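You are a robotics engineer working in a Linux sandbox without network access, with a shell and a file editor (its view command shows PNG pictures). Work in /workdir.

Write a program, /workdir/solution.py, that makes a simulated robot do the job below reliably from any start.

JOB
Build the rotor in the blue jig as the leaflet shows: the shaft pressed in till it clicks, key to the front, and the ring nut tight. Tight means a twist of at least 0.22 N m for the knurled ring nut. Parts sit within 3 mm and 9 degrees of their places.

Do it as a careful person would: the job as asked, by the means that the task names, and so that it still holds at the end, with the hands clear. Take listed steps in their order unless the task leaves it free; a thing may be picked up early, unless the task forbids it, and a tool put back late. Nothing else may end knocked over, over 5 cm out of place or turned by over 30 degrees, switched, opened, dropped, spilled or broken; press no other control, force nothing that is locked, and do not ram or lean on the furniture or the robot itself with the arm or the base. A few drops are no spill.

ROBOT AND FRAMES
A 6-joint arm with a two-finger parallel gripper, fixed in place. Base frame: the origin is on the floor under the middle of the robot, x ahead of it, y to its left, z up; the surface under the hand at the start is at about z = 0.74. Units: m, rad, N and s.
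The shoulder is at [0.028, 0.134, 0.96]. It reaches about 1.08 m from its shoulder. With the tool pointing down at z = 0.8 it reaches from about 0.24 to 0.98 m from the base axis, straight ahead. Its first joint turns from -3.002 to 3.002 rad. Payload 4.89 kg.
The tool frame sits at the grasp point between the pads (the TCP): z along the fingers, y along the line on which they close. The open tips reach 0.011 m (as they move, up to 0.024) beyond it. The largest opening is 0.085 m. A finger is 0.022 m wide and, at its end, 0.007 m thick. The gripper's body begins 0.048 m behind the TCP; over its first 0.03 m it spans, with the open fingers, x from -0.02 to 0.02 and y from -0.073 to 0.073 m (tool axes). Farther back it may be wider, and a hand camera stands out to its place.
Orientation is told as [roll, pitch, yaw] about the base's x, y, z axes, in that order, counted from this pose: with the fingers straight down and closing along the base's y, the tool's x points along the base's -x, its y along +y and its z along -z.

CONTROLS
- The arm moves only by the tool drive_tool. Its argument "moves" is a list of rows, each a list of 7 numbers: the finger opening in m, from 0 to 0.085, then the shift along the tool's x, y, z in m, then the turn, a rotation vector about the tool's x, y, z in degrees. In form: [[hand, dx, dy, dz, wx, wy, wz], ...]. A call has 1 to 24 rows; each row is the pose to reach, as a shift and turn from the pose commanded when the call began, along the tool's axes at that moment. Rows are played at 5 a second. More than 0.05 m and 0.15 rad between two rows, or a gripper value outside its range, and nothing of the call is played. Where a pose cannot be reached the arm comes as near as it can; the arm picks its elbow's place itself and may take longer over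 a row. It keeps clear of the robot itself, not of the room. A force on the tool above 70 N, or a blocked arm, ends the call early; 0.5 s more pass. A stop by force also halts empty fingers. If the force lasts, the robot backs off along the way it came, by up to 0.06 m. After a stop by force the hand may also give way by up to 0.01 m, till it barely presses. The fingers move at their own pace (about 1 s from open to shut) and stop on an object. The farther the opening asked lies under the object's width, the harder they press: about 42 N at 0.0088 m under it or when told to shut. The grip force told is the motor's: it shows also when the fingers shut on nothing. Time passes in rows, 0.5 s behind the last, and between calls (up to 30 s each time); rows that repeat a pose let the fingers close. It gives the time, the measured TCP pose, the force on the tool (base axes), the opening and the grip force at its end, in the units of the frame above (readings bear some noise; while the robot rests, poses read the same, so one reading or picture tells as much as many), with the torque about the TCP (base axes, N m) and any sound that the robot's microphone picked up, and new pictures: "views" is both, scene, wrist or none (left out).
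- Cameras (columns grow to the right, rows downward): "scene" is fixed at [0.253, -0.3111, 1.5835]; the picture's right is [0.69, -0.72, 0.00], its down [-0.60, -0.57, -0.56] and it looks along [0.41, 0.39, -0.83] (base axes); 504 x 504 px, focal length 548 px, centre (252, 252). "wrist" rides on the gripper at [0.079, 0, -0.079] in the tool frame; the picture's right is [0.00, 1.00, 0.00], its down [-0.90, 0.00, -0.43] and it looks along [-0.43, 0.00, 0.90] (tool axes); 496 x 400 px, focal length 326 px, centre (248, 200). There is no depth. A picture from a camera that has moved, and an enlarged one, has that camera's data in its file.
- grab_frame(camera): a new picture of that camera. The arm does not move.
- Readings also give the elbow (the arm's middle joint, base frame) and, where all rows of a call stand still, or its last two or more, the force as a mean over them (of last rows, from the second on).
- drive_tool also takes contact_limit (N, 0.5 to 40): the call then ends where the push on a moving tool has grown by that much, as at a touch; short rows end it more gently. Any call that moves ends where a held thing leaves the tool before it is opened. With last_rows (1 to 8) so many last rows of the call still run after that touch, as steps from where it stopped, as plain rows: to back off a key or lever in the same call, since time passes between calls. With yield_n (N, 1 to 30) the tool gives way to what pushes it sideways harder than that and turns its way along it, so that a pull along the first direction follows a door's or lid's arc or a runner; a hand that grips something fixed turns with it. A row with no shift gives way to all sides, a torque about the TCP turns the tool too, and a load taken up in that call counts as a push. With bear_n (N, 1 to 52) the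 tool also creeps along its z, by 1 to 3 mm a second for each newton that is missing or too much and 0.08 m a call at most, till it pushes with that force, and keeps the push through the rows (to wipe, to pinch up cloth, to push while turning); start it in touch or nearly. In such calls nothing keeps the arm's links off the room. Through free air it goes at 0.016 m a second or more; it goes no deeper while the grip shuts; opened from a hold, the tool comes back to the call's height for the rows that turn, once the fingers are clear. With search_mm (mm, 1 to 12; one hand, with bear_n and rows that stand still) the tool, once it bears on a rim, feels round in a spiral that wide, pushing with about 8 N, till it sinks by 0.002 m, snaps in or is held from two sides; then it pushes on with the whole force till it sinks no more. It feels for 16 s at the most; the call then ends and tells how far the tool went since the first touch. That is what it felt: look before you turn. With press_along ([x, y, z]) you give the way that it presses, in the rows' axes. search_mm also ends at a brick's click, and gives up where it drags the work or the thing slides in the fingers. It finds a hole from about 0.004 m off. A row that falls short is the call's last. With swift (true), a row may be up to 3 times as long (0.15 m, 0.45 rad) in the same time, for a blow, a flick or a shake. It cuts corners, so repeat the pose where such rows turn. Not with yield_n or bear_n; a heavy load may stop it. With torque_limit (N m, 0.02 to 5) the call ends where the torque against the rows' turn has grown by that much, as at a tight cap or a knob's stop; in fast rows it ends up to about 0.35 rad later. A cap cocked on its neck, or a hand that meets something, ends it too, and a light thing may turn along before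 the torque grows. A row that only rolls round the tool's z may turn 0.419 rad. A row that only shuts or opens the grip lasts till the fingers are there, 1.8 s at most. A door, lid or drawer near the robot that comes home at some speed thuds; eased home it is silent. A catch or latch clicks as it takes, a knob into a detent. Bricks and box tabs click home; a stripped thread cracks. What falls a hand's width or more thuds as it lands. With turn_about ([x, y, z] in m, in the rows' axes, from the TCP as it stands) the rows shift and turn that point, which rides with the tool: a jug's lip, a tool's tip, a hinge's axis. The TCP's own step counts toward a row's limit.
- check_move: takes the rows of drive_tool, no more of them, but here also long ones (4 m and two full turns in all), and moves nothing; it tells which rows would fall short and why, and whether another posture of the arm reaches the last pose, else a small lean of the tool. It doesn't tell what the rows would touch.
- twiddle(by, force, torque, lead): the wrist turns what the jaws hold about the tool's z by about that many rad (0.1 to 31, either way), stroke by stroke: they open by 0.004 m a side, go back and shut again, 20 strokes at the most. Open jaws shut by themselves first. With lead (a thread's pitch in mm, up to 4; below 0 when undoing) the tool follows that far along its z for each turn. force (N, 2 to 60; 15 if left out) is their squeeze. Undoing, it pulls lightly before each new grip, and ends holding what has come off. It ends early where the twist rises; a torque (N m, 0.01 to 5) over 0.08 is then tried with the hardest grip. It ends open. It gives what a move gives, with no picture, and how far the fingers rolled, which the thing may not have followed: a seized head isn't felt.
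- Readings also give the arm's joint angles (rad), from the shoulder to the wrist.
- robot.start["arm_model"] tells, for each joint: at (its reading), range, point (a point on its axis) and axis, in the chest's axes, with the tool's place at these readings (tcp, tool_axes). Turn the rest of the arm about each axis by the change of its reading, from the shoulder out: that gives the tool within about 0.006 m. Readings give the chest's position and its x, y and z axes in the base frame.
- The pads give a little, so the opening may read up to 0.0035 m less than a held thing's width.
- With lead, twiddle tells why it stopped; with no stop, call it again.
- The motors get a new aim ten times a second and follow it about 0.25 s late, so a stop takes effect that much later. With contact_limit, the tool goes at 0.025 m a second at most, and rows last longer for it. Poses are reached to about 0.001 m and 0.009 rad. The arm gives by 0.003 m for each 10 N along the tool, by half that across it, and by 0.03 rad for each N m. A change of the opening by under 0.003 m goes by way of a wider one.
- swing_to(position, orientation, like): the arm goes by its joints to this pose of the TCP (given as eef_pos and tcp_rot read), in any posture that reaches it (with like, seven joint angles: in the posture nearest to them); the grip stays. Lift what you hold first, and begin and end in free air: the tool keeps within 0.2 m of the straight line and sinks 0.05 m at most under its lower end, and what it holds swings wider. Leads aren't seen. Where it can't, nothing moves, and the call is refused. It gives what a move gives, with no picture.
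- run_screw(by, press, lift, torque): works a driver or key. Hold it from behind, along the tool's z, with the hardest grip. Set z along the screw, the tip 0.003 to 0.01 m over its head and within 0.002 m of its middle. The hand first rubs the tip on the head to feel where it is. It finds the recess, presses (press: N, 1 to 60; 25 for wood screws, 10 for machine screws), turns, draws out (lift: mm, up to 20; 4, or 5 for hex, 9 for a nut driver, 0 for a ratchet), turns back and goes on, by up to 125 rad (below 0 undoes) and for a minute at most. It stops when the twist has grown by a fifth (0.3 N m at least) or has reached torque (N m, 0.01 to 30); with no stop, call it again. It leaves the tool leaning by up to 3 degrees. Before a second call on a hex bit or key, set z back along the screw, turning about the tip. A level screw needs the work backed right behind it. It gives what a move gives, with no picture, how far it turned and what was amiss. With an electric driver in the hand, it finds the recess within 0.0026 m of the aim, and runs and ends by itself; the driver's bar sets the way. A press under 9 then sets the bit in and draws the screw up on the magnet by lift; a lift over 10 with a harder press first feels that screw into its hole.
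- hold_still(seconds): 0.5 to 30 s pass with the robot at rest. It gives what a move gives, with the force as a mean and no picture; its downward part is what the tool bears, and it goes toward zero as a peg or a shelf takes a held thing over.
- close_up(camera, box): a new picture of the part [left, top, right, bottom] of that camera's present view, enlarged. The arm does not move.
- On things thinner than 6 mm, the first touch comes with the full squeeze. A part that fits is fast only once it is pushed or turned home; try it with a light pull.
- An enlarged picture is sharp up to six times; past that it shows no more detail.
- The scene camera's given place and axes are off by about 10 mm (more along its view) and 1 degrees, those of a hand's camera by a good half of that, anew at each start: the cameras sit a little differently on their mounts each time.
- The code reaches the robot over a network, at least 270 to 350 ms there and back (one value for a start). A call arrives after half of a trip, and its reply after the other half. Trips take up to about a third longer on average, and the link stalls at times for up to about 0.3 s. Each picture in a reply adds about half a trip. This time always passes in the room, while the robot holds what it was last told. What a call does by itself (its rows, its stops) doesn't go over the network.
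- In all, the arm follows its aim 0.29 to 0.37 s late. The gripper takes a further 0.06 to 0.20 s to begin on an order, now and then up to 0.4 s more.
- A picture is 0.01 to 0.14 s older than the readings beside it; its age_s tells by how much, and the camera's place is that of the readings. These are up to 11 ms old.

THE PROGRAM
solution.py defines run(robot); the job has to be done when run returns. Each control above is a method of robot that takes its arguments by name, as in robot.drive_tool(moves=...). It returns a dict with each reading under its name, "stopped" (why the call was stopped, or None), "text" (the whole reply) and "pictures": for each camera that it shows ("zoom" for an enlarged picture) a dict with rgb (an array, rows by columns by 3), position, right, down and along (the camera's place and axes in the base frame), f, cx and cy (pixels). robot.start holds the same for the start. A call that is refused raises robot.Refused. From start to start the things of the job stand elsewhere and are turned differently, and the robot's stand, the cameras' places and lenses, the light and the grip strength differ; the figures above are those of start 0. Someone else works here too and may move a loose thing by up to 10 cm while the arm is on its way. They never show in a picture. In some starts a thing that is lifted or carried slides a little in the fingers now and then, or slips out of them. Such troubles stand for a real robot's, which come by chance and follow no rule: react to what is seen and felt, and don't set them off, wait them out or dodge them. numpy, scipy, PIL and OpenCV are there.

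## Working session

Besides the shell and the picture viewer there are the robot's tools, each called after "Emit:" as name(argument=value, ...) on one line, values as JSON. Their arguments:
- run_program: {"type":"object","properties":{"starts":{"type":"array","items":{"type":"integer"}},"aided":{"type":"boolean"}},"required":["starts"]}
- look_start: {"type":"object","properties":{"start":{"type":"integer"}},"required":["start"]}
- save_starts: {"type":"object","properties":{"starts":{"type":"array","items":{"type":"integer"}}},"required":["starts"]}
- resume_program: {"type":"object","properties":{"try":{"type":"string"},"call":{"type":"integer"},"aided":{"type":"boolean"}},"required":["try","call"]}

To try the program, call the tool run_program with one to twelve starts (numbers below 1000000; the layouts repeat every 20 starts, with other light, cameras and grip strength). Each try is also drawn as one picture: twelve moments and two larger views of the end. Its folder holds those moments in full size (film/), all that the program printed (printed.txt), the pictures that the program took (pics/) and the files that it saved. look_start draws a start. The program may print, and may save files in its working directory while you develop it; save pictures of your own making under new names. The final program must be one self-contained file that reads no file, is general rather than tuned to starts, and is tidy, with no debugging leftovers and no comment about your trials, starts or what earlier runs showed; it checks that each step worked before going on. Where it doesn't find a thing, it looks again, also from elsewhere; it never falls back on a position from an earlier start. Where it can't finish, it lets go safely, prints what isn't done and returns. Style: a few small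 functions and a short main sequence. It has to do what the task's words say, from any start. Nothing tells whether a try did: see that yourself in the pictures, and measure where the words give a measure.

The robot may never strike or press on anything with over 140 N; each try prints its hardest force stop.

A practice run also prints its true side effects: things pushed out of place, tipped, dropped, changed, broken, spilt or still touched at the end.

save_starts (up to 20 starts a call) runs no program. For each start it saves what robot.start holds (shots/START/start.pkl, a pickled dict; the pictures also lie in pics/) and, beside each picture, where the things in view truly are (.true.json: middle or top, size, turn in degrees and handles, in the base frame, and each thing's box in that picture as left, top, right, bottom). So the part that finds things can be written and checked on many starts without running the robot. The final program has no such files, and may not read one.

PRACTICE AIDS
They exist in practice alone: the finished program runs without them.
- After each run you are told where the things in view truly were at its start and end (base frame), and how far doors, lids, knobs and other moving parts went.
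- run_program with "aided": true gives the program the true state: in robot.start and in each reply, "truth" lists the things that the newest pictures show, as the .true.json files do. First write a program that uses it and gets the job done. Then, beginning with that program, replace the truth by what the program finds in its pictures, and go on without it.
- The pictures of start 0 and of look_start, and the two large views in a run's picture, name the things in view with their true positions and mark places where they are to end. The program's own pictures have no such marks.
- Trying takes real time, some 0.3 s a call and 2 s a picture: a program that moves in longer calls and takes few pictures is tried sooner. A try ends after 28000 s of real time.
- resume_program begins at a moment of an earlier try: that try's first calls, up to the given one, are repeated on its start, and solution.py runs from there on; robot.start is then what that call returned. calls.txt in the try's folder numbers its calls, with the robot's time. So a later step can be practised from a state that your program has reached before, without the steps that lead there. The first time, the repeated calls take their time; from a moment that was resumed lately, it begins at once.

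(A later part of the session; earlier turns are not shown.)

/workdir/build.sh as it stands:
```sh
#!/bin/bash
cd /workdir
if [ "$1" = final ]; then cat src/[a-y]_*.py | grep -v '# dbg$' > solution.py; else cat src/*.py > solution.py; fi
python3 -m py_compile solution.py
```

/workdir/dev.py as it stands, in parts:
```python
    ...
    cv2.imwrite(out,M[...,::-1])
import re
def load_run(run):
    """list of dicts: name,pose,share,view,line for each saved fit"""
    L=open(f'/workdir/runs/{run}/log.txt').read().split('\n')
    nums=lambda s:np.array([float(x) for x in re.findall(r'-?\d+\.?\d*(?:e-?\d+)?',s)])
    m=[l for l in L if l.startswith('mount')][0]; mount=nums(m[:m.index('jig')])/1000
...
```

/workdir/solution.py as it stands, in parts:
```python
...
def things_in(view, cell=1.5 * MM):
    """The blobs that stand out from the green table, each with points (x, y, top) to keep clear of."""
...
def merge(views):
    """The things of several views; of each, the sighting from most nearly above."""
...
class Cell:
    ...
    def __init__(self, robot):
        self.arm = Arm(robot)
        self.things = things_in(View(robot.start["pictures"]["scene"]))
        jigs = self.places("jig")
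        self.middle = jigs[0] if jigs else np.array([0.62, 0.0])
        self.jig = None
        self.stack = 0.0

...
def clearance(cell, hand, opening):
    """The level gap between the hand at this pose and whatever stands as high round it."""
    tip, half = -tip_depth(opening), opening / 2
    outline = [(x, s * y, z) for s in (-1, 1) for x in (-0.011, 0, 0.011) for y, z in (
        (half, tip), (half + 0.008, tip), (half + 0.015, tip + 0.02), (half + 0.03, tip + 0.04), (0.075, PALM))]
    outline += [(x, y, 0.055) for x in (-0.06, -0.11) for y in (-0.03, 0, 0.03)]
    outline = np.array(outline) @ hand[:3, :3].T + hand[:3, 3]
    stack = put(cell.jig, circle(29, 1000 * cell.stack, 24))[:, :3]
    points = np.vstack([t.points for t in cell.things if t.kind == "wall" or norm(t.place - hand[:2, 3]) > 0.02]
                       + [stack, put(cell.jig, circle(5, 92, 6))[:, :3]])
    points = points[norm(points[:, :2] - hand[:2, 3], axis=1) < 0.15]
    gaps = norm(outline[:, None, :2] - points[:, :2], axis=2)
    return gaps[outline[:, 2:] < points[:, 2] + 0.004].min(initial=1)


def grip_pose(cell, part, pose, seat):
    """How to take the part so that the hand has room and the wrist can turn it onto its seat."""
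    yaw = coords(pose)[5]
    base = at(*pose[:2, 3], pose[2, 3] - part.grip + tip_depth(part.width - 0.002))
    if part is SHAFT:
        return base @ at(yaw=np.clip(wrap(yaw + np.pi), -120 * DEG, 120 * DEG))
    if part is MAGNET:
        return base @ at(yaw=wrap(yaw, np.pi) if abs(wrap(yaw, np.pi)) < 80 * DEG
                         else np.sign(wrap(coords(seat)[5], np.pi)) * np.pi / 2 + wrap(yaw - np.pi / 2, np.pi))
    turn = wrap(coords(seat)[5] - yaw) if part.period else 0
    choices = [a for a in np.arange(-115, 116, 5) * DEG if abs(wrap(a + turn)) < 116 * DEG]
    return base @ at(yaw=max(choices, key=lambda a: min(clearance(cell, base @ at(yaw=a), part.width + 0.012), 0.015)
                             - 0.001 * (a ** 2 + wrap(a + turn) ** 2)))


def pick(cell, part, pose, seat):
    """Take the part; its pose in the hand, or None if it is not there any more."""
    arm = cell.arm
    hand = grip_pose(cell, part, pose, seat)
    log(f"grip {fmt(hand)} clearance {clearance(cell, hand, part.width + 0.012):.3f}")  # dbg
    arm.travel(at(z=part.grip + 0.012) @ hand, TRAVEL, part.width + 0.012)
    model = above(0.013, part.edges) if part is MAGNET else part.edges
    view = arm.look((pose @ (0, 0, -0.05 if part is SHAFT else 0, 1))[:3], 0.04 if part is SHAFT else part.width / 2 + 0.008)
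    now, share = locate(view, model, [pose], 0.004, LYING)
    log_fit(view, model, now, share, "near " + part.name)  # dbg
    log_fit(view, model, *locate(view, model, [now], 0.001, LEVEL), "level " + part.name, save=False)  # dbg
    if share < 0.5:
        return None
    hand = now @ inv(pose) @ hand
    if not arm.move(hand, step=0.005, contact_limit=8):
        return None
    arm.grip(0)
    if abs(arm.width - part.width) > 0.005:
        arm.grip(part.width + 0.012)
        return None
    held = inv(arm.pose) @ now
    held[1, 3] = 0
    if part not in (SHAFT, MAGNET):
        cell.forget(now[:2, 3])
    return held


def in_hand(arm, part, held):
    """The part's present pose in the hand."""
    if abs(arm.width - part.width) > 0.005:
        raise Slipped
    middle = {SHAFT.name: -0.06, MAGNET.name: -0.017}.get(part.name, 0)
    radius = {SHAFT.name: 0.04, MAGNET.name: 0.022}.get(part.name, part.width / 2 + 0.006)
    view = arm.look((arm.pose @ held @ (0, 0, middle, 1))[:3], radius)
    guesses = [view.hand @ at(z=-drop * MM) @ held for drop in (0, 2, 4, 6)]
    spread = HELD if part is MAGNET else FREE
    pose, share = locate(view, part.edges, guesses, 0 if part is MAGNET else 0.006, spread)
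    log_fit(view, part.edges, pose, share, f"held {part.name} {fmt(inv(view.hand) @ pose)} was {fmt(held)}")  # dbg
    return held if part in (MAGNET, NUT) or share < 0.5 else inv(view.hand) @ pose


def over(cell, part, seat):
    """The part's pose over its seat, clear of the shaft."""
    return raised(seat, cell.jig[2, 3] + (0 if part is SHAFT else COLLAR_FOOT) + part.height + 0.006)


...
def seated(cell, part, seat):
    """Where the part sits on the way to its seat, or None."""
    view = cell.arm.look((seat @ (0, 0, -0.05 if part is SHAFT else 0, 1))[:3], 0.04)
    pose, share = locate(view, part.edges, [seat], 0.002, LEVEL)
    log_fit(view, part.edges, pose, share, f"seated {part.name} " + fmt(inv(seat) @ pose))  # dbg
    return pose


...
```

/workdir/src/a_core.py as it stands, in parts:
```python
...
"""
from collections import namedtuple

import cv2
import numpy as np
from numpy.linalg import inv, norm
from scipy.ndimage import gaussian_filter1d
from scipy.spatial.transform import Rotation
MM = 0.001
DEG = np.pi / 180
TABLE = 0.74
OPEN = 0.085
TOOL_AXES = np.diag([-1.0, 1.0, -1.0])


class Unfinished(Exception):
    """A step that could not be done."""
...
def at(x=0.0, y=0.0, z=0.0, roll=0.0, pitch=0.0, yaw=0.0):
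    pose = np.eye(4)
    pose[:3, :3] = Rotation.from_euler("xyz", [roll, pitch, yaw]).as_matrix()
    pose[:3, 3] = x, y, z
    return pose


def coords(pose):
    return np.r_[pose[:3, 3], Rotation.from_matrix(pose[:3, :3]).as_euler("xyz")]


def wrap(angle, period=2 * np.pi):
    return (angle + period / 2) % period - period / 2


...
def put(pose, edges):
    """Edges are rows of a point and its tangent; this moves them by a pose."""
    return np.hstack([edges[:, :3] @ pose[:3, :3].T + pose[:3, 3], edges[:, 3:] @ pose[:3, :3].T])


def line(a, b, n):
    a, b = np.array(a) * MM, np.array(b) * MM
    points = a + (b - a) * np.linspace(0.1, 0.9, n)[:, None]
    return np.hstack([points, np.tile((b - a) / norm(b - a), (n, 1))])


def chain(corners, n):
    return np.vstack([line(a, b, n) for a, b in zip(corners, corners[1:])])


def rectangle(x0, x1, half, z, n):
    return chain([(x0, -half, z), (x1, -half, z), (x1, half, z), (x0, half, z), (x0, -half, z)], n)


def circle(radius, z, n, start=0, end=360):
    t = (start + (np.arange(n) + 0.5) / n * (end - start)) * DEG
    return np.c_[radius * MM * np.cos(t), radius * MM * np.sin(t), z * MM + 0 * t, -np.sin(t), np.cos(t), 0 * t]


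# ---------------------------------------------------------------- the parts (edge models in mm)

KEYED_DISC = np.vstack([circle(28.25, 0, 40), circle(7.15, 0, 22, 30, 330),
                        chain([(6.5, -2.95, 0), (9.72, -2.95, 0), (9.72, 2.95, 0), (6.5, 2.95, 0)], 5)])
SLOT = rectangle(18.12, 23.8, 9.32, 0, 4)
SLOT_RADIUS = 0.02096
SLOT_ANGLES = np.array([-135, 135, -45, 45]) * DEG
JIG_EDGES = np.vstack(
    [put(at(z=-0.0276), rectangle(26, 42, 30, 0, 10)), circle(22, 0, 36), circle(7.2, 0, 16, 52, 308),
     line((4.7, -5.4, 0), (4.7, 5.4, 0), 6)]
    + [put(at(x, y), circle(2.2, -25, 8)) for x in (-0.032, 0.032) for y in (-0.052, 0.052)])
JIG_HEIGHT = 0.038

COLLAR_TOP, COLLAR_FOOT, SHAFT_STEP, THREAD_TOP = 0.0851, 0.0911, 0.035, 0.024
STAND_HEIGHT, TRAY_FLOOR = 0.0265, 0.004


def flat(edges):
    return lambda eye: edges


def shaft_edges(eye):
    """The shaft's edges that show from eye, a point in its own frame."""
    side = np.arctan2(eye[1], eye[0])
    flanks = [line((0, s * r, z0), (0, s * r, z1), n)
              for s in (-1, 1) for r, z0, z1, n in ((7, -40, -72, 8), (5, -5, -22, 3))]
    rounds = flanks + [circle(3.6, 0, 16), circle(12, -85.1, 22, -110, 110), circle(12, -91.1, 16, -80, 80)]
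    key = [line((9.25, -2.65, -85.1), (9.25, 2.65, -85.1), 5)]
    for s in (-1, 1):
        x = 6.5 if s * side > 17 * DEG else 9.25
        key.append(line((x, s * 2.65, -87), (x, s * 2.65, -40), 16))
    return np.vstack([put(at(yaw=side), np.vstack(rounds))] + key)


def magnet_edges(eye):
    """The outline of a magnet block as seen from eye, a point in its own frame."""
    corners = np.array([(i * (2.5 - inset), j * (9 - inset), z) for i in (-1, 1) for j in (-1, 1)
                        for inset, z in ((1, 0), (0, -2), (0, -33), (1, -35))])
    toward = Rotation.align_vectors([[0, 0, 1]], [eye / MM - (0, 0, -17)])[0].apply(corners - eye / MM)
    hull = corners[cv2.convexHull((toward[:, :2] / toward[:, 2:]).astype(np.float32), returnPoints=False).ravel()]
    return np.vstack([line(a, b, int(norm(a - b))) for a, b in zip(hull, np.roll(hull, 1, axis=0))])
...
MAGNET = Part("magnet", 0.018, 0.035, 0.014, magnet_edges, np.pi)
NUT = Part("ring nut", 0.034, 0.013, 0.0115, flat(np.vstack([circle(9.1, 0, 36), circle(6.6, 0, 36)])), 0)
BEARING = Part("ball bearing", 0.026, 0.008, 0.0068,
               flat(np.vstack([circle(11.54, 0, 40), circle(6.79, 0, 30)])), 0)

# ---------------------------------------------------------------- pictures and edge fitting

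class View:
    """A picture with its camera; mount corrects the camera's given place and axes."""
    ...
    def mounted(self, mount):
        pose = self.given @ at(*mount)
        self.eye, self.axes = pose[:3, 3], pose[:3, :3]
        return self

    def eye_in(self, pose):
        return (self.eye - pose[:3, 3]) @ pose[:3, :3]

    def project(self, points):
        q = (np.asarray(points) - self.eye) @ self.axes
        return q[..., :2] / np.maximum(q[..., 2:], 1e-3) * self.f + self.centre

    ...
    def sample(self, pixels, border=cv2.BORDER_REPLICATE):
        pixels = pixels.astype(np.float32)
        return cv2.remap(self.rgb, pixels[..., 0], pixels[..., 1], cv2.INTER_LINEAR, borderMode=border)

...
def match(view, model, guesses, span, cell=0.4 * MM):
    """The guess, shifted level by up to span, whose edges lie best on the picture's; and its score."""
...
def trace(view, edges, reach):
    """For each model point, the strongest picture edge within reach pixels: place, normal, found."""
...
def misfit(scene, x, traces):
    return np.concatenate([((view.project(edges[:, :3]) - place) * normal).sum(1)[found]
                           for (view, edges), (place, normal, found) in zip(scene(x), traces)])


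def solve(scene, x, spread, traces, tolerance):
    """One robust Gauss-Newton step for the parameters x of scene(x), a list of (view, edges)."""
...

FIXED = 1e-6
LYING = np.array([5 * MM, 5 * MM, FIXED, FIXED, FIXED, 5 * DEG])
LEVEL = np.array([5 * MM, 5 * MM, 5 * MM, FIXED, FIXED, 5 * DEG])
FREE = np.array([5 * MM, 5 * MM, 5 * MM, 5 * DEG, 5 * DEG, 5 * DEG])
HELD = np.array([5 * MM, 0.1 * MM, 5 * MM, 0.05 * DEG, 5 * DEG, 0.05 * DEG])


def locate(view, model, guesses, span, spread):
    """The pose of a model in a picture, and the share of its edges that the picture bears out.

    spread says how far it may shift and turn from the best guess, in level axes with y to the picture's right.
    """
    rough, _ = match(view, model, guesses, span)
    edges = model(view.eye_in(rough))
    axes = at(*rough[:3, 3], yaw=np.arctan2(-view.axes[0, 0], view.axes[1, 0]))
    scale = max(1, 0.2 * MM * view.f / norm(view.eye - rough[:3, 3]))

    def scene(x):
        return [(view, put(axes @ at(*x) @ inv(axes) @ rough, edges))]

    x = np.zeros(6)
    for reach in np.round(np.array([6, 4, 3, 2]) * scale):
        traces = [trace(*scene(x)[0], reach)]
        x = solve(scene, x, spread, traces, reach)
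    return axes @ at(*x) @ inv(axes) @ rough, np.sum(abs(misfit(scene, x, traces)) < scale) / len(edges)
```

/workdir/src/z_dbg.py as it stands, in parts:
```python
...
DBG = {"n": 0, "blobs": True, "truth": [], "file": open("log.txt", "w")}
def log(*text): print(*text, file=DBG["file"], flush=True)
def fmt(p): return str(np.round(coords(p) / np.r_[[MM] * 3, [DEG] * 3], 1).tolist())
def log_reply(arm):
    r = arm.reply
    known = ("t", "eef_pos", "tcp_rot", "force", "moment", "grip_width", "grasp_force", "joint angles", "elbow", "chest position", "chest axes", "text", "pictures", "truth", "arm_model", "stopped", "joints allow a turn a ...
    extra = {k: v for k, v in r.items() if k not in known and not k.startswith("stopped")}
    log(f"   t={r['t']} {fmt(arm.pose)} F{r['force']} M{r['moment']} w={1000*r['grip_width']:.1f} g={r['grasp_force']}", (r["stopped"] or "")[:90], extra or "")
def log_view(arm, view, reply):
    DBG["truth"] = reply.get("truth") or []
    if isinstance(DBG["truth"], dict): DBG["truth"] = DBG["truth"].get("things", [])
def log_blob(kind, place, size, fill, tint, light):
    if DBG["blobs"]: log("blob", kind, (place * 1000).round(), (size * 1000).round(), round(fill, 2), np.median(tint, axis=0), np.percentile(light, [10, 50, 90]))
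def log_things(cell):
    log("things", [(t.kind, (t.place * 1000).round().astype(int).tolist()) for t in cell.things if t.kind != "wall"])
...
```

```bash
cd /workdir && cp -r src src_v2 && python3 - <<'EOF'
p='src/a_core.py'; s=open(p).read()
a=s.index("# ---------------------------------------------------------------- the parts")
s=s[:a]+'''# ---------------------------------------------------------------- the parts (edge models in mm)

KEYED_DISC = np.vstack([circle(28.25, 0, 40), circle(7.15, 0, 22, 30, 330),
                        chain([(6.5, -2.95, 0), (9.72, -2.95, 0), (9.72, 2.95, 0), (6.5, 2.95, 0)], 5)])
SLOT_EDGES = rectangle(-2.84, 2.84, 9.32, 0, 4)
SLOTS = [at(yaw=a * DEG) @ at(0.02096) for a in (-135, 135, -45, 45)]
JIG_EDGES = np.vstack(
    [put(at(z=-0.0276), rectangle(26, 42, 30, 0, 10)), circle(22, 0, 36), circle(7.2, 0, 16, 52, 308),
     line((4.7, -5.4, 0), (4.7, 5.4, 0), 6)]
    + [put(at(x, y), circle(2.2, -25, 8)) for x in (-0.032, 0.032) for y in (-0.052, 0.052)])
JIG_HEIGHT, STAND_HEIGHT, TRAY_FLOOR = 0.038, 0.0265, 0.004
COLLAR, SHAFT_RISE = 0.006, 0.0911


def flat(*edges):
    return lambda eye: np.vstack(edges)


def shaft_edges(eye):
    """The shaft's edges that show from eye, a point in its own frame."""
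    side = np.arctan2(eye[1], eye[0])
    flanks = [line((0, s * r, z0), (0, s * r, z1), n)
              for s in (-1, 1) for r, z0, z1, n in ((7, -40, -72, 8), (5, -5, -22, 3))]
    rounds = flanks + [circle(3.6, 0, 16), circle(12, -85.1, 22, -110, 110), circle(12, -91.1, 16, -80, 80)]
    key = [line((9.25, -2.65, -85.1), (9.25, 2.65, -85.1), 5)]
    for s in (-1, 1):
        x = 6.5 if s * side > 17 * DEG else 9.25
        key.append(line((x, s * 2.65, -87), (x, s * 2.65, -40), 16))
    return np.vstack([put(at(yaw=side), np.vstack(rounds))] + key)


def magnet_edges(eye):
    """The outline of a magnet block as seen from eye, a point in its own frame."""
    corners = np.array([(i * (2.5 - inset), j * (9 - inset), z) for i in (-1, 1) for j in (-1, 1)
                        for inset, z in ((1, 0), (0, -2), (0, -33), (1, -35))])
    toward = Rotation.align_vectors([[0, 0, 1]], [eye / MM - (0, 0, -17)])[0].apply(corners - eye / MM)
    hull = corners[cv2.convexHull((toward[:, :2] / toward[:, 2:]).astype(np.float32), returnPoints=False).ravel()]
    return np.vstack([line(a, b, int(norm(a - b))) for a, b in zip(hull, np.roll(hull, 1, axis=0))])


def nut_edges(eye):
    """The nut's bore, boss and knurled rim as seen from eye, a point in its own frame."""
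    rims = [circle(6.6, 0, 24), circle(9.1, 0, 12, -80, 80), circle(16.6, -1, 47), circle(16.6, -13, 17, -60, 60)]
    return put(at(yaw=np.arctan2(eye[1], eye[0])), np.vstack(rims))


def plain(rgb):
    return rgb


def brightened(rgb):
    return 16 * np.sqrt(rgb)


def redness(rgb):
    return np.maximum(rgb[..., [0] * 3] - rgb[..., [1] * 3] + 100, 0)


# grip: how far the finger tips go below its top; period: the turn after which it fits again (0: any);
# frame: depth of the middle and radius of a close picture; slop: how far its real edges stray from the model
Part = namedtuple("Part", "name width height grip period frame edges tone slop", defaults=(plain, 0.2 * MM))
JIG = Part("jig", 0.09, JIG_HEIGHT, 0, 2 * np.pi, (0.015, 0.07), flat(JIG_EDGES), slop=0)
SHAFT = Part("shaft", 0.010, 0.111, 0.022, 2 * np.pi, (0.04, 0.042), shaft_edges)
RING = Part("end ring", 0.058, 0.008, 0.0068, 2 * np.pi, (0, 0.034), flat(KEYED_DISC))
PACK = Part("lamination pack", 0.058, 0.018, 0.013, 2 * np.pi, (0, 0.034),
            flat(KEYED_DISC, *[put(slot, SLOT_EDGES) for slot in SLOTS]))
MAGNET = Part("magnet", 0.018, 0.035, 0.014, np.pi, (0.015, 0.021), magnet_edges, brightened, 0.25 * MM)
NUT = Part("ring nut", 0.034, 0.013, 0.0115, 0, (0.005, 0.023), nut_edges, brightened, 0.4 * MM)
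BEARING = Part("ball bearing", 0.026, 0.008, 0.0068, 0, (0, 0.018),
               flat(circle(11.1, 0, 40), circle(7.2, 0, 30)), redness)


def only(part, shows):
    """The part with just the edges for which shows(points, eye) holds."""
    return part._replace(edges=lambda eye: (edges := part.edges(eye))[shows(edges[:, :3], eye)])


def beside_shaft(points, eye):
    toward = eye[:2] / norm(eye[:2])
    return (points[:, :2] @ toward > 0) | (abs(points[:, :2] @ (toward[::-1] * (1, -1))) > 0.007)


MAGNET_IN_TRAY = only(MAGNET, lambda points, eye: points[:, 2] > -0.013)
MAGNET_IN_HAND = only(MAGNET, lambda points, eye: (points[:, 2] > -MM) | (points[:, 2] < -0.023))
SLOT_RIM = MAGNET._replace(edges=flat(rectangle(-2.84, 2.84, 9.32, 0, 8)), tone=plain, frame=(0, 0.015))
MAGNET_END = SLOT_RIM._replace(edges=flat(rectangle(-1.5, 1.5, 8, -1, 8)), tone=brightened)


'''+s[s.index("# ---------------------------------------------------------------- pictures and edge"):]
s=s.replace("from collections import namedtuple\n","from collections import namedtuple\nfrom copy import copy\n")
s=s.replace('''    def eye_in(self, pose):''','''    def toned(self, tone):
        view = copy(self)
        view.rgb = tone(self.rgb)
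        return view

    def eye_in(self, pose):''')
a=s.index("FIXED = 1e-6")
s=s[:a]+'''FIXED = 1e-6
LYING = np.array([5 * MM, 5 * MM, FIXED, FIXED, FIXED, 5 * DEG])
LEVEL = np.array([5 * MM, 5 * MM, 5 * MM, FIXED, FIXED, 5 * DEG])
FREE = np.array([5 * MM, 5 * MM, 5 * MM, 5 * DEG, 5 * DEG, 5 * DEG])
SAGGING = np.array([FIXED, 5 * MM, 5 * MM, FIXED, 5 * DEG, FIXED])


def locate(view, part, guesses, span, spread):
    """The pose of a part in a picture, and the share of its edges that the picture bears out.

    spread says how far it may shift and turn from the best guess, in level axes with y to the picture's right.
    """
    view = view.toned(part.tone)
    rough, _ = match(view, part.edges, guesses, span)
    edges = part.edges(view.eye_in(rough))
    axes = at(*rough[:3, 3], yaw=np.arctan2(-view.axes[0, 0], view.axes[1, 0]))
    slop = max(1, part.slop * view.f / norm(view.eye - rough[:3, 3]))

    def scene(x):
        return [(view, put(axes @ at(*x) @ inv(axes) @ rough, edges))]

    x = np.zeros(6)
    for reach in np.round(np.array([6, 4, 3, 2]) * slop):
        traces = [trace(*scene(x)[0], reach)]
        x = solve(scene, x, spread, traces, reach)
    return axes @ at(*x) @ inv(axes) @ rough, np.sum(abs(misfit(scene, x, traces)) < slop) / len(edges)
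'''
open(p,'w').write(s)
EOF
cat > src/c_arm.py <<'EOF'


# ---------------------------------------------------------------- the arm

def tip_depth(opening):
    """How far the finger tips reach beyond the TCP at an opening."""
    return 0.057 * np.sqrt(1 - (opening / 0.114 - 0.103) ** 2) - 0.0328


def raised(pose, height):
    return at(z=max(height - pose[2, 3], 0)) @ pose


class Arm:
    """Drives the hand to absolute poses and takes pictures with the calibrated hand camera."""

    def __init__(self, robot):
        self.robot = robot
        self.opening = OPEN
        self.mount = np.zeros(6)
        self.bias = np.zeros(3)
        self.heard = ""
        self.taken_at = None
        self.read(robot.start)
        self.camera = inv(self.pose) @ View(robot.start["pictures"]["wrist"]).given

    def read(self, reply):
        self.reply = reply
        self.pose = at(*(reply["eef_pos"] + self.bias), *reply["tcp_rot"])
        self.width = reply["grip_width"]
        self.stopped = reply["stopped"] or ""
        self.heard += str(reply.get("heard", ""))
        log_reply(self)  # dbg

    def path(self, goals, step):
        """Poses in small steps through the goals; the yaw goes the way that unwinds the wrist."""
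        joints, start, poses = self.reply["joint angles"], coords(self.pose), []
        start[5] = joints[0] - joints[-1] + wrap(start[5] - joints[0] + joints[-1])
        for goal in map(coords, goals):
            n = int(max(norm((goal - start)[:3]), norm((goal - start)[3:]) / 3) / step) + 1
            poses += [at(*c) for c in np.linspace(start, goal, n + 1)[not poses:]]
            start = goal
        return poses

    def move(self, *goals, opening=None, step=0.045, rest=0, **guard):
        """Go straight from goal to goal; False if the move was stopped or fell short."""
        self.opening = self.opening if opening is None else float(np.clip(opening, 0, OPEN))
        start, poses = self.pose, self.path(goals, step) + [goals[-1]] * rest
        for leg in np.array_split(poses, (len(poses) + 23) // 24):
            rows = [TOOL_AXES @ np.c_[m[:3, 3], Rotation.from_matrix(m[:3, :3]).as_rotvec(degrees=True)]
                    for m in inv(start) @ leg]
            self.read(self.robot.drive_tool(moves=[[self.opening, *row.T.ravel().tolist()] for row in rows], **guard))
            start = leg[-1]
            if "left the tool" in self.stopped:
                raise Slipped
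            if self.stopped or norm((self.pose - start)[:3, 3]) > 0.02:
                return False
        return True

    def shift(self, x=0.0, y=0.0, z=0.0, yaw=0.0, **options):
        return self.move(at(x, y, z) @ self.pose @ at(yaw=yaw), **options)

    def grip(self, opening):
        self.shift(opening=opening, rest=1)

    def miss(self, goal, point=(0, 0, 0)):
        """The shift and turn that bring a point of the hand's frame to where goal has it."""
        return np.r_[((goal - self.pose) @ np.r_[point, 1])[:3], wrap(coords(goal)[5] - coords(self.pose)[5])]

    def trim(self, goal, point):
        """Make up for the arm's small errors at that point."""
        for _ in range(4):
            x, y, _, yaw = self.miss(goal, point)
            if np.hypot(x, y) < 0.45 * MM and abs(yaw) < 0.7 * DEG:
                return
            self.shift(0.7 * x, 0.7 * y, yaw=yaw * (abs(yaw) > 0.5 * DEG))

    def travel(self, goal, height, opening=None):
        """Go to goal by way of a level at least at that height."""
        if self.pose[2, 3] < height - 0.02 and opening not in (None, self.opening):
            self.move(raised(self.pose, height))
        return self.move(raised(self.pose, height), raised(goal, height), goal, opening=opening)

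    def look(self, point=None, radius=None):
        """A picture from the hand camera, enlarged to that radius round point if one is given."""
        if point is None:
            reply = self.robot.grab_frame(camera="wrist")
        else:
            whole = self.robot.start["pictures"]["wrist"]
            size = np.array(whole["rgb"].shape[1::-1])
            q = inv(self.pose @ self.camera @ at(*self.mount)) @ np.r_[point, 1]
            half = size / 2 * np.clip(whole["f"] * radius / q[2] / (size[1] / 2), 1 / 6, 0.95)
            middle = np.clip(q[:2] / q[2] * whole["f"] + (whole["cx"], whole["cy"]), half, size - half)
            box = np.r_[middle - half, middle + half].round().astype(int).tolist()
            reply = self.robot.close_up(camera="wrist", box=box)
        view = View(reply["pictures"]["wrist" if point is None else "zoom"], self.mount)
        view.hand = view.given @ inv(self.camera)
        log_view(self, view, reply)  # dbg
        return view

    def look_at(self, part, pose, margin=0.003):
        depth, radius = part.frame
        return self.look((pose @ (0, 0, -depth, 1))[:3], radius + margin)

    def facing(self, point, distance, yaw=0.0, pitch=0.0, aside=(0, 0)):
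        """The hand's pose from which the camera sees point at that distance, aside of the picture's middle."""
        turn = at(pitch=pitch, yaw=yaw)
        seen = turn @ self.camera @ np.r_[distance * np.r_[aside, 1], 1]
        return at(*(point - seen[:3])) @ turn
EOF
cat > src/d_cell.py <<'EOF'


# ---------------------------------------------------------------- finding the jig and the parts

TRAVEL = TABLE + 0.175
SURVEY = TABLE + 0.44
PALM = 0.048
# distance, yaw and pitch of the hand camera, and the jig's place in its picture
CALIBRATION_VIEWS = [(0.25, 0, 0, 0, 0), (0.25, 0, 22, 0.3, -0.25), (0.25, 0, -14, -0.3, -0.15),
                     (0.25, 80, 0, -0.3, -0.2), (0.14, 80, 0, 0, -0.05), (0.14, 0, 0, 0, -0.05),
                     (0.14, -80, 0, 0, -0.05), (0.25, -80, 0, 0.3, -0.2)]


class Cell:
    """The robot with what it knows of the table: the things on it, the jig and the stack's height."""

    def __init__(self, robot):
        self.arm = Arm(robot)
        self.things = things_in(View(robot.start["pictures"]["scene"]))
        jigs = self.places("jig")
        self.middle = jigs[0] if jigs else self.arm.pose[:2, 3] * (1.4, 0)
        self.jig = None
        self.stack = 0.0

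    def places(self, kind):
        return [thing.place for thing in self.things if thing.kind == kind]

    def forget(self, place):
        self.things = [t for t in self.things if t.kind == "wall" or norm(t.place - place) > 0.02]

    def survey(self, shift=0.0):
        """Look straight down on the table from three places."""
        arm, views = self.arm, []
        for side in np.array([1, 0, -1]) * (1 if arm.pose[1, 3] > self.middle[1] else -1):
            point = np.r_[self.middle + (0.02 + shift, 0.28 * side - 0.03), TABLE]
            goal = arm.facing(point, SURVEY - TABLE, pitch=25 * DEG)
            arm.travel(goal, goal[2, 3], OPEN)
            views.append(arm.look())
        self.things = merge(views)
        log_things(self, views)  # dbg
        return views


def calibrate(cell):
    """Find the jig, and from several views of it the true mounting of the hand camera."""
    arm = cell.arm
    for shift in 0, -0.1, 0.1:
        overview = cell.survey(shift)
        if cell.places("jig"):
            break
    else:
        raise Unfinished("the blue jig was not found")
    jig = at(*cell.places("jig")[0], TABLE + JIG_HEIGHT)
    turns = np.arange(0, 360, 3) * DEG
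    views, traces, hands = [], [], []
    for distance, yaw, pitch, *aside in CALIBRATION_VIEWS:
        arm.move(arm.facing(jig[:3, 3] - (0, 0, 0.015), distance, yaw * DEG, pitch * DEG, aside), rest=3)
        view = arm.look_at(JIG, jig)
        guesses = [jig @ at(z=z * MM, yaw=a) for a in turns for z in (0, -5, 5, -10, 10)]
        pose, share = locate(view, JIG, guesses, 0.028, FREE)
        log_fit(view, JIG, pose, share, "jig view")  # dbg
        if share > 0.6:
            views.append(view)
            traces.append(trace(view, put(pose, JIG_EDGES), 2))
            hands.append(arm.pose)
            jig, turns = at(*pose[:2, 3], jig[2, 3], yaw=coords(pose)[5]), [0]
    if len(views) < len(CALIBRATION_VIEWS) - 2:
        raise Unfinished("the jig could not be measured")

    def scene(x):
        return [(view.mounted(x[:6]), put(jig @ at(*x[6:]), JIG_EDGES)) for view in views]

    spread = np.array([10 * MM] * 3 + [DEG] * 3 + [20 * MM, 20 * MM, 0.1 * MM, FIXED, FIXED, 5 * DEG])
    x = np.zeros(12)
    for tolerance in 200, 20, 4, 3:
        x = solve(scene, x, spread, traces, tolerance)
    arm.mount, cell.jig = x[:6], jig @ at(*x[6:])
    log(f"mount {x[:6]*1000} jig {fmt(cell.jig)} rms {misfit(scene, x, traces).std():.2f}")  # dbg
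    align_readings(arm, views, hands)
    cell.middle = cell.jig[:2, 3]
    cell.things = merge([view.mounted(arm.mount) for view in overview])
    log_things(cell, overview)  # dbg


def align_readings(arm, views, hands):
    """Fix the camera's given place on the hand, and the offset between its frame and the TCP readings."""
    lhs = np.vstack([np.c_[hand[:3, :3], np.eye(3)] for hand in hands] + [np.diag([0, 0, 0, 0.3, 0.3, 100])[3:]])
    rhs = np.concatenate([view.given[:3, 3] - hand[:3, 3] for view, hand in zip(views, hands)] + [np.zeros(3)])
    arm.camera[:3, 3], arm.bias = np.linalg.lstsq(lhs, rhs, rcond=None)[0].reshape(2, 3)
    turns = [hand[:3, :3].T @ view.given[:3, :3] for view, hand in zip(views, hands)]
    arm.camera[:3, :3] = Rotation.from_matrix(turns).mean().as_matrix()
    log(f"camera {fmt(arm.camera)} bias {arm.bias*1000} res {1000*(lhs@np.r_[arm.camera[:3,3],arm.bias]-rhs).std():.2f}")  # dbg
    arm.read(arm.reply)


def turned(part, pose):
    """The pose at every turn that makes a difference to the part."""
    return [pose @ at(yaw=a) for a in np.arange(0, part.period + DEG, 4 * DEG)]


def find_disc(cell, part, place):
    guess = at(*place, TABLE + part.height)
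    cell.arm.travel(at(*place, TRAVEL), TRAVEL, OPEN)
    view = cell.arm.look_at(part, guess, 0.016)
    pose, share = locate(view, part, turned(part, guess), 0.016, LYING)
    log_fit(view, part, pose, share, "find " + part.name)  # dbg
    return pose if share > 0.6 else None


def find_shaft(cell, part, place):
    guess = at(*place, TABLE + STAND_HEIGHT + SHAFT_RISE)
    for yaw in 0, 100 * DEG, -100 * DEG:
        cell.arm.travel(at(*place, TRAVEL, yaw=yaw), TRAVEL, OPEN)
        view = cell.arm.look_at(part, guess, 0.012)
        for span in 0.016, 0.003:
            guesses = [at(*guess[:3, 3], yaw=yaw + np.pi + a) for a in np.arange(-64, 65, 4) * DEG]
            guess, share = locate(view, part, guesses, span, LYING)
        log_fit(view, part, guess, share, "find " + part.name)  # dbg
        if share > 0.6:
            return guess
        guess[:2, 3] = place
    return None


def find_magnet(cell, part, place):
    """The first magnet that stands in the tray: a dark stripe across its middle line."""
    arm, top = cell.arm, TABLE + TRAY_FLOOR + part.height
    points = next(t for t in cell.things if t.place is place).points[:, :2]
    along = np.linalg.svd(points - points.mean(0), full_matrices=False)[2][0]
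    tray = at(*place, top, yaw=np.arctan2(along[1], along[0]) % np.pi)
    arm.travel(raised(tray @ at(yaw=-np.pi / 2), TRAVEL), TRAVEL, OPEN)
    view = arm.look(tray[:3, 3], 0.085)
    offsets = np.arange(-85, 85) * MM
    strip = np.array([[tray @ (x, y * MM, -0.002, 1) for x in offsets] for y in range(-5, 6)])[..., :3]
    level = gaussian_filter1d(view.sample(view.project(strip)).mean((0, 2)), 1.5)
    stripes, count = label(level < 0.5 * np.median(level))
    log(f"tray stripes {count} min {level.min():.0f} med {np.median(level):.0f}")  # dbg
    for k in range(1, count + 1):
        pose, share = locate(view, MAGNET_IN_TRAY, [tray @ at(offsets[stripes == k].mean())], 0.002, LYING)
        log_fit(view, MAGNET_IN_TRAY, pose, share, "find " + part.name)  # dbg
        if share > 0.5:
            return at(*pose[:3, 3], yaw=coords(tray)[5])
    return None


def find(cell, part):
    """The pose of such a part, seen from close by; the table is searched anew if none is where it was."""
    kind, finder = {SHAFT.name: ("stand", find_shaft), MAGNET.name: ("tray", find_magnet)}.get(
        part.name, (part.name, find_disc))
    for shift in None, 0, -0.08, 0.08:
        if shift is not None:
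            cell.survey(shift)
        others = [t.place for t in cell.things if t.kind not in (kind, "wall", "jig", "tray")]
        for place in sorted(cell.places(kind), key=lambda p: norm(p - cell.middle)) + (others if shift else []):
            pose = finder(cell, part, place)
            if pose is not None:
                return pose
    raise Unfinished(f"no {part.name} was found")
EOF
sed -i 's/from scipy.ndimage import gaussian_filter1d/from scipy.ndimage import gaussian_filter1d, label/' src/a_core.py
cat > src/e_job.py <<'EOF'


# ---------------------------------------------------------------- picking and carrying

def clearance(cell, hand, opening):
    """The level gap between the hand at this pose and whatever stands as high round it."""
    tip, half = -tip_depth(opening), opening / 2
    outline = [(x, s * y, z) for s in (-1, 1) for x in (-0.011, 0, 0.011) for y, z in (
        (half, tip), (half + 0.008, tip), (half + 0.015, tip + 0.02), (half + 0.03, tip + 0.04), (0.075, PALM))]
    outline += [(x, y, 0.055) for x in (-0.06, -0.11) for y in (-0.03, 0, 0.03)]
    outline = np.array(outline) @ hand[:3, :3].T + hand[:3, 3]
    rotor = put(cell.jig, np.vstack([circle(29, cell.stack / MM, 24), circle(5, SHAFT_RISE / MM, 6)]))[:, :3]
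    points = np.vstack([t.points for t in cell.things if t.kind == "wall" or norm(t.place - hand[:2, 3]) > 0.02]
                       + [rotor])
    points = points[norm(points[:, :2] - hand[:2, 3], axis=1) < 0.15]
    gaps = norm(outline[:, None, :2] - points[:, :2], axis=2)
    return gaps[outline[:, 2:] < points[:, 2] + 0.004].min(initial=1)


def grip_pose(cell, part, pose, seat):
    """How to take the part so that the hand has room and the wrist can turn it onto its seat."""
    yaw = coords(pose)[5]
    base = at(*pose[:2, 3], pose[2, 3] - part.grip + tip_depth(part.width - 0.002))
    if part is SHAFT:
        return base @ at(yaw=np.clip(wrap(yaw + np.pi), -120 * DEG, 120 * DEG))
    if part is MAGNET:
        at_seat = wrap(coords(seat)[5], np.pi)
        return base @ at(yaw=at_seat + wrap(yaw - at_seat, np.pi))
    turn = wrap(coords(seat)[5] - yaw) if part.period else 0
    choices = [a for a in np.arange(-115, 116, 5) * DEG if abs(wrap(a + turn)) < 116 * DEG]
    return base @ at(yaw=max(choices, key=lambda a: min(clearance(cell, base @ at(yaw=a), part.width + 0.012), 0.015)
                             - 0.001 * (a ** 2 + wrap(a + turn) ** 2)))


def pick(cell, part, pose, seat):
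    """Take the part; its pose in the hand, or None if it was not there to be taken."""
    arm, model = cell.arm, MAGNET_IN_TRAY if part is MAGNET else part
    hand = grip_pose(cell, part, pose, seat)
    log(f"grip {fmt(hand)} clearance {clearance(cell, hand, part.width + 0.012):.3f}")  # dbg
    arm.travel(at(z=part.grip + 0.012) @ hand, TRAVEL, part.width + 0.012)
    view = arm.look_at(part, pose)
    now, share = locate(view, model, [pose], 0.0015, LYING)
    log_fit(view, model, now, share, "near " + part.name)  # dbg
    if share < 0.5 or not arm.shift(*arm.miss(now @ inv(pose) @ hand), step=0.005, contact_limit=8):
        return None
    arm.grip(0)
    if abs(arm.width - part.width) > 0.005:
        arm.grip(part.width + 0.012)
        return None
    arm.taken_at = arm.pose
    held = inv(arm.pose) @ now
    held[1, 3] = 0
    if part not in (SHAFT, MAGNET):
        cell.forget(now[:2, 3])
    return held


def let_go(arm):
    arm.grip(arm.width + 0.012)
    arm.taken_at = None


def put_back(arm):
    """Set the held part down where it was taken."""
    arm.travel(at(z=0.04) @ arm.taken_at, TRAVEL + 0.015)
    arm.move(at(z=MM) @ arm.taken_at, step=0.003, contact_limit=6)
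    let_go(arm)


def in_hand(arm, part, held):
    """The part's present pose in the hand, or None if it has shifted too far to be fitted."""
    if abs(arm.width - part.width) > 0.005:
        raise Slipped
    view = arm.look_at(part, arm.pose @ held)
    model, span, spread = (MAGNET_IN_HAND, 0, SAGGING) if part is MAGNET else (part, 0.004, FREE)
    pad = at(z=part.grip / 2 - tip_depth(part.width))
    slides = [at(z=-drop * MM) @ pad @ at(pitch=tilt * DEG) @ inv(pad)
              for drop in range(-2, 13, 2) for tilt in range(-16, 17, 2)]
    for guesses in [view.hand @ held], [view.hand @ slide @ held for slide in slides]:
        pose, share = locate(view, model, guesses, span, spread)
        log_fit(view, model, pose, share, f"held {part.name} {fmt(inv(view.hand) @ pose)} was {fmt(held)}")  # dbg
        if share > 0.75:
            break
    return inv(view.hand) @ pose if share > 0.6 else None


# ---------------------------------------------------------------- feeding a part onto its seat

def over(cell, part, seat):
    """The part's pose over its seat, clear of the shaft."""
    return raised(seat, cell.jig[2, 3] + (0 if part is SHAFT else SHAFT_RISE) + part.height + 0.006)


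def feed(cell, part, seat, held, search):
    """Lower the held part as far toward its seat as the hand can go; False if it is caught on the way."""
    arm, mouth = cell.arm, over(cell, part, seat)
    if part is MAGNET:
        mouth, seat = at(z=MAGNET.height + 0.005) @ seat, at(z=MAGNET.grip + 0.006) @ seat
    arm.move(over(cell, part, seat) @ inv(held), mouth @ inv(held))
    arm.trim(mouth @ inv(held), (held @ (0, 0, -part.height, 1))[:3])
    log("at mouth", arm.miss(mouth @ inv(held), (held @ (0, 0, -part.height, 1))[:3]) * 1000)  # dbg
    floor = max((seat @ inv(held))[2, 3], cell.jig[2, 3] + SHAFT_RISE - PALM + 0.005)
    slack = {SHAFT.name: 0.008, NUT.name: 0.016}.get(part.name, 0.003)
    arm.shift(z=floor - 0.002 - arm.pose[2, 3], step=0.003, contact_limit=10)
    log(f"short by {1000*(arm.pose[2,3]-floor):.1f}", arm.miss(mouth @ inv(held), (held @ (0, 0, -part.height, 1))[:3]) * 1000)  # dbg
    if search and arm.pose[2, 3] - floor > slack:
        arm.shift(rest=2, bear_n=12, search_mm=4)
        log(f"searched, short by {1000*(arm.pose[2,3]-floor):.1f}", arm.reply["text"])  # dbg
    return arm.pose[2, 3] - floor < slack


def press_home(arm):
    """Push the shaft harder by steps; True once its click was heard."""
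    for _ in range(3):
        if not re.search("snap|click", arm.heard):
            arm.shift(z=-0.008, step=0.002, contact_limit=14)
    return bool(re.search("snap|click", arm.heard))


def tighten(arm):
    """Run the nut down its thread, then prove with a slow turn that it holds the twist."""
    for _ in range(6):
        arm.taken_at, arm.opening = None, NUT.width + 0.016
        arm.read(arm.robot.twiddle(by=31, force=15, torque=TWIST, lead=THREAD_PITCH))
        if arm.stopped:
            arm.move(at(*arm.pose[:3, 3]))
            arm.grip(0)
            arm.shift(yaw=-12 * DEG, step=0.003, torque_limit=TWIST)
            log("proof", arm.reply["text"].replace("\n", " | "))  # dbg
            if arm.stopped:
                return True
    raise Unfinished("the ring nut did not come tight")


def bring(cell, part, pose, seat):
    """Pick the part up, feed it onto its seat, make it fast and let go; False if that did not come about."""
    arm = cell.arm
    held = pick(cell, part, pose, seat)
    if held is None:
        return False
    if part.period < 2 * np.pi:
        surplus = coords(seat @ inv(held))[5]
        seat = seat @ at(yaw=(wrap(surplus, part.period) if part.period else 0) - surplus)
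    height = (over(cell, part, seat) @ inv(held))[2, 3]
    arm.travel(over(cell, part, seat) @ inv(held), height + 0.01)
    arm.heard = ""
    for attempt in range(3):
        held = in_hand(arm, part, held)
        if held is None:
            break
        make_fast = {SHAFT.name: press_home, NUT.name: tighten}.get(part.name, lambda arm: True)
        if feed(cell, part, seat, held, search=attempt > 0) and make_fast(arm):
            let_go(arm)
            return True
        arm.move(raised(arm.pose, height), step=0.005, contact_limit=20)
    put_back(arm)
    return False


# ---------------------------------------------------------------- the steps and their checks

def attempt(cell, part, pose, seat):
    """One go at fitting a part; it ends with the open hand over the jig."""
    try:
        done = bring(cell, part, find(cell, part) if pose is None else pose, seat)
    except Slipped:
        log("SLIPPED", part.name)  # dbg
        done, cell.arm.taken_at = False, None
    cell.arm.travel(at(*cell.middle, TRAVEL), TRAVEL)
    return done


def on_jig(cell, part, seat):
    """The part's pose on its seat or caught above it, or None if it is not on the jig."""
    model = part if part is SHAFT else only(part, beside_shaft)
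    view = cell.arm.look_at(part, at(z=0.01) @ seat, 0.012)
    room = 0.02 if part is SHAFT else over(cell, part, seat)[2, 3] - seat[2, 3] - 0.02
    caught = [guess for z in np.arange(0, room, 0.003) for guess in turned(part, at(z=z) @ seat)]
    for guesses in [seat], caught or [seat]:
        pose, share = locate(view, model, guesses, MM, LEVEL)
        log_fit(view, model, pose, share, f"seated {part.name} " + fmt(inv(seat) @ pose))  # dbg
        if share > 0.6 and pose[2, 3] > seat[2, 3] - 0.003:
            return pose
    return None


def fit(cell, part, height):
    """Fit a part with its top at that height over the jig; its pose there."""
    seat, pose = cell.jig @ at(z=height), None
    for _ in range(ATTEMPTS):
        done = attempt(cell, part, pose, seat)
        pose = on_jig(cell, part, seat)
        if pose is None:
            cell.survey()
        elif pose[2, 3] - seat[2, 3] < 0.003 and (done or part is not SHAFT):
            return pose
        elif done and part in (SHAFT, NUT):
            break
    raise Unfinished(f"the {part.name} does not sit in its place")


def fit_shaft(cell):
    fit(cell, SHAFT, SHAFT_RISE)
    cell.stack = COLLAR


def stack(cell, part):
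    cell.top = fit(cell, part, cell.stack + part.height)
    cell.stack += part.height


def in_slot(cell, slot):
    """Whether the slot's rim lies open to view, and whether a magnet's end shows just under it."""
    view = cell.arm.look_at(SLOT_RIM, slot)
    rim, open_share = locate(view, SLOT_RIM, [slot], MM, LYING)
    end, end_share = locate(view, MAGNET_END, [rim], 0, LYING)
    log_fit(view, SLOT_RIM, rim, open_share, "slot rim " + fmt(inv(slot) @ rim))  # dbg
    log_fit(view, MAGNET_END, end, end_share, "slot magnet " + fmt(inv(slot) @ end), save=False)  # dbg
    return open_share > 0.8, end_share > 0.7


def push_flush(cell, slot):
    """Push a magnet that stands proud down into its slot with the shut finger tips."""
    arm = cell.arm
    hand = at(*slot[:2, 3], slot[2, 3] + tip_depth(0), yaw=wrap(coords(slot)[5], np.pi))
    arm.travel(at(z=MAGNET.height) @ hand, TRAVEL, 0)
    arm.move(hand, step=0.003, contact_limit=10)
    arm.travel(at(*cell.middle, TRAVEL), TRAVEL, MAGNET.width + 0.012)


def fit_magnet(cell, slot):
    slot = at(*cell.middle, cell.jig[2, 3] + cell.stack, yaw=coords(cell.top)[5]) @ slot
    for _ in range(ATTEMPTS):
        in_slot(cell, slot) if DBG.get("empty") else None  # dbg
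        done = attempt(cell, MAGNET, None, at(z=-MM) @ slot)
        flush, filled = in_slot(cell, slot)
        if not flush:
            push_flush(cell, slot)
            flush, filled = in_slot(cell, slot)
        if flush and (done or filled):
            return
        if done:
            break
        cell.survey()
    raise Unfinished("a magnet does not sit in its slot")


def withdraw(arm):
    """Set down whatever is still held and take the open hand well clear."""
    with suppress(Slipped, arm.robot.Refused):
        if arm.taken_at is not None:
            put_back(arm)
    arm.travel(raised(arm.pose, TRAVEL + 0.1), TRAVEL + 0.1, OPEN)


def run(robot):
    cell = Cell(robot)
    steps = [("find the jig", calibrate), ("shaft", fit_shaft), ("lower end ring", stack, RING),
             ("lower pack", stack, PACK), ("upper pack", stack, PACK),
             *[(f"magnet {k + 1}", fit_magnet, slot) for k, slot in enumerate(SLOTS)],
             ("upper end ring", stack, RING), ("ring nut", stack, NUT), ("ball bearing", stack, BEARING)]
    try:
        while steps:
            _, step, *arguments = steps[0]
            step(cell, *arguments)
            steps.pop(0)
        print("The rotor is built.")
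    except (Unfinished, Slipped, robot.Refused) as problem:
        print(f"Stopped: {problem}. Not done: {', '.join(step[0] for step in steps)}.")
    withdraw(cell.arm)
EOF
python3 - <<'EOF'
p='/workdir/src/a_core.py'; s=open(p).read()
s=s.replace("from collections import namedtuple\nfrom copy import copy\n","import re\nfrom collections import namedtuple\nfrom contextlib import suppress\nfrom copy import copy\n")
s=s.replace("OPEN = 0.085\n","OPEN = 0.085\nTWIST = 0.35\nTHREAD_PITCH = 1.75\nATTEMPTS = 6\n")
open(p,'w').write(s)
p='/workdir/src/d_cell.py'; s=open(p).read()
s=s.replace("        self.jig = None\n","        self.jig = self.top = None\n")
open(p,'w').write(s)
p='/workdir/src/z_dbg.py'; s=open(p).read()
a=s.index("def log_things")
s=s[:a]+'''import pickle
DBG["empty"] = True
def keep(name, view, **more):
    v = copy(view); v.rgb = cv2.imencode(".png", view.rgb.clip(0, 255).astype(np.uint8))[1]
    pickle.dump(dict(view=vars(v), **more), open(name + ".pkl", "wb"))
def log_things(cell, views):
    DBG["s"] = DBG.get("s", 0) + 1
    for k, v in enumerate(views): keep(f"survey{DBG['s']:02d}_{k}", v, truth=getattr(v, "truth", None))
    log("things", DBG["s"], [(t.kind, (t.place * 1000).round().astype(int).tolist()) for t in cell.things if t.kind != "wall"])
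def log_fit(view, part, pose, share, name, save=True):
    DBG["n"] += save
    true = ""
    try:
        near = [t for t in DBG["truth"] if "centre" in t and any(w in name and w in t["name"] for w in ("shaft", "end ring", "pack", "magnet", "nut", "bearing"))]
        if near:
            t = min(near, key=lambda t: norm(np.array(t["centre"]) - pose[:3, 3]))
            true = f" TRUE {(np.array(t['centre']) * 1000).round(1).tolist()} top {t['foot_top_z'][1] * 1000:.0f} yaw {t['yaw']} tilt {t['tilt']}"
    except Exception as e:
        true = repr(e)
    text = f"fit{DBG['n']:03d} {name}: {fmt(pose)} share {share:.2f}{true}"
    log(text)
    if save: keep(f"fit{DBG['n']:03d}", view, pose=pose, share=share, name=name, line=text, edges=put(pose, part.edges(view.eye_in(pose))))
'''
s=s.replace('''DBG["truth"] = DBG["truth"].get("things", [])\n''','''DBG["truth"] = DBG["truth"].get("things", [])\n    view.truth = DBG["truth"]\n''')
open(p,'w').write(s)
p='/workdir/dev.py'; s=open(p).read()
s=s[:s.index("import re\ndef load_run")]+'''def unkeep(path):
    d=pickle.load(open(path,'rb')); v=View.__new__(View); v.__dict__.update(d['view']); v.rgb=cv2.imdecode(v.rgb,1).astype(np.float32); d['view']=v; d['file']=path
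    if ' was ' in d.get('name',''):
        d['was']=at(*np.array(eval(d['name'].split(' was ')[1]))*np.r_[[MM]*3,[DEG]*3])
    return d
def load_run(run,key=''):
    out=[unkeep(f) for f in sorted(glob.glob(f'/workdir/runs/{run}/fit*.pkl'))]
    return [d for d in out if d['name'].startswith(key)]
'''
open(p,'w').write(s)
EOF
./build.sh && grep -n "re.search\|^import re" solution.py | head -3; python3 - <<'EOF'
exec(open('/workdir/dev.py').read())
for part in (JIG,SHAFT,RING,PACK,MAGNET,NUT,BEARING,MAGNET_IN_TRAY,MAGNET_IN_HAND,only(NUT,beside_shaft),SLOT_RIM): print(part.name,part.edges(np.array([-.079,0.001,.09])).shape)
EOF
```

```text
8:import re
755:        if not re.search("snap|click", arm.heard):
757:    return bool(re.search("snap|click", arm.heard))
jig (130, 6)
shaft (113, 6)
end ring (77, 6)
lamination pack (141, 6)
magnet (112, 6)
ring nut (100, 6)
ball bearing (70, 6)
magnet (50, 6)
magnet (56, 6)
ring nut (81, 6)
magnet (32, 6)
```

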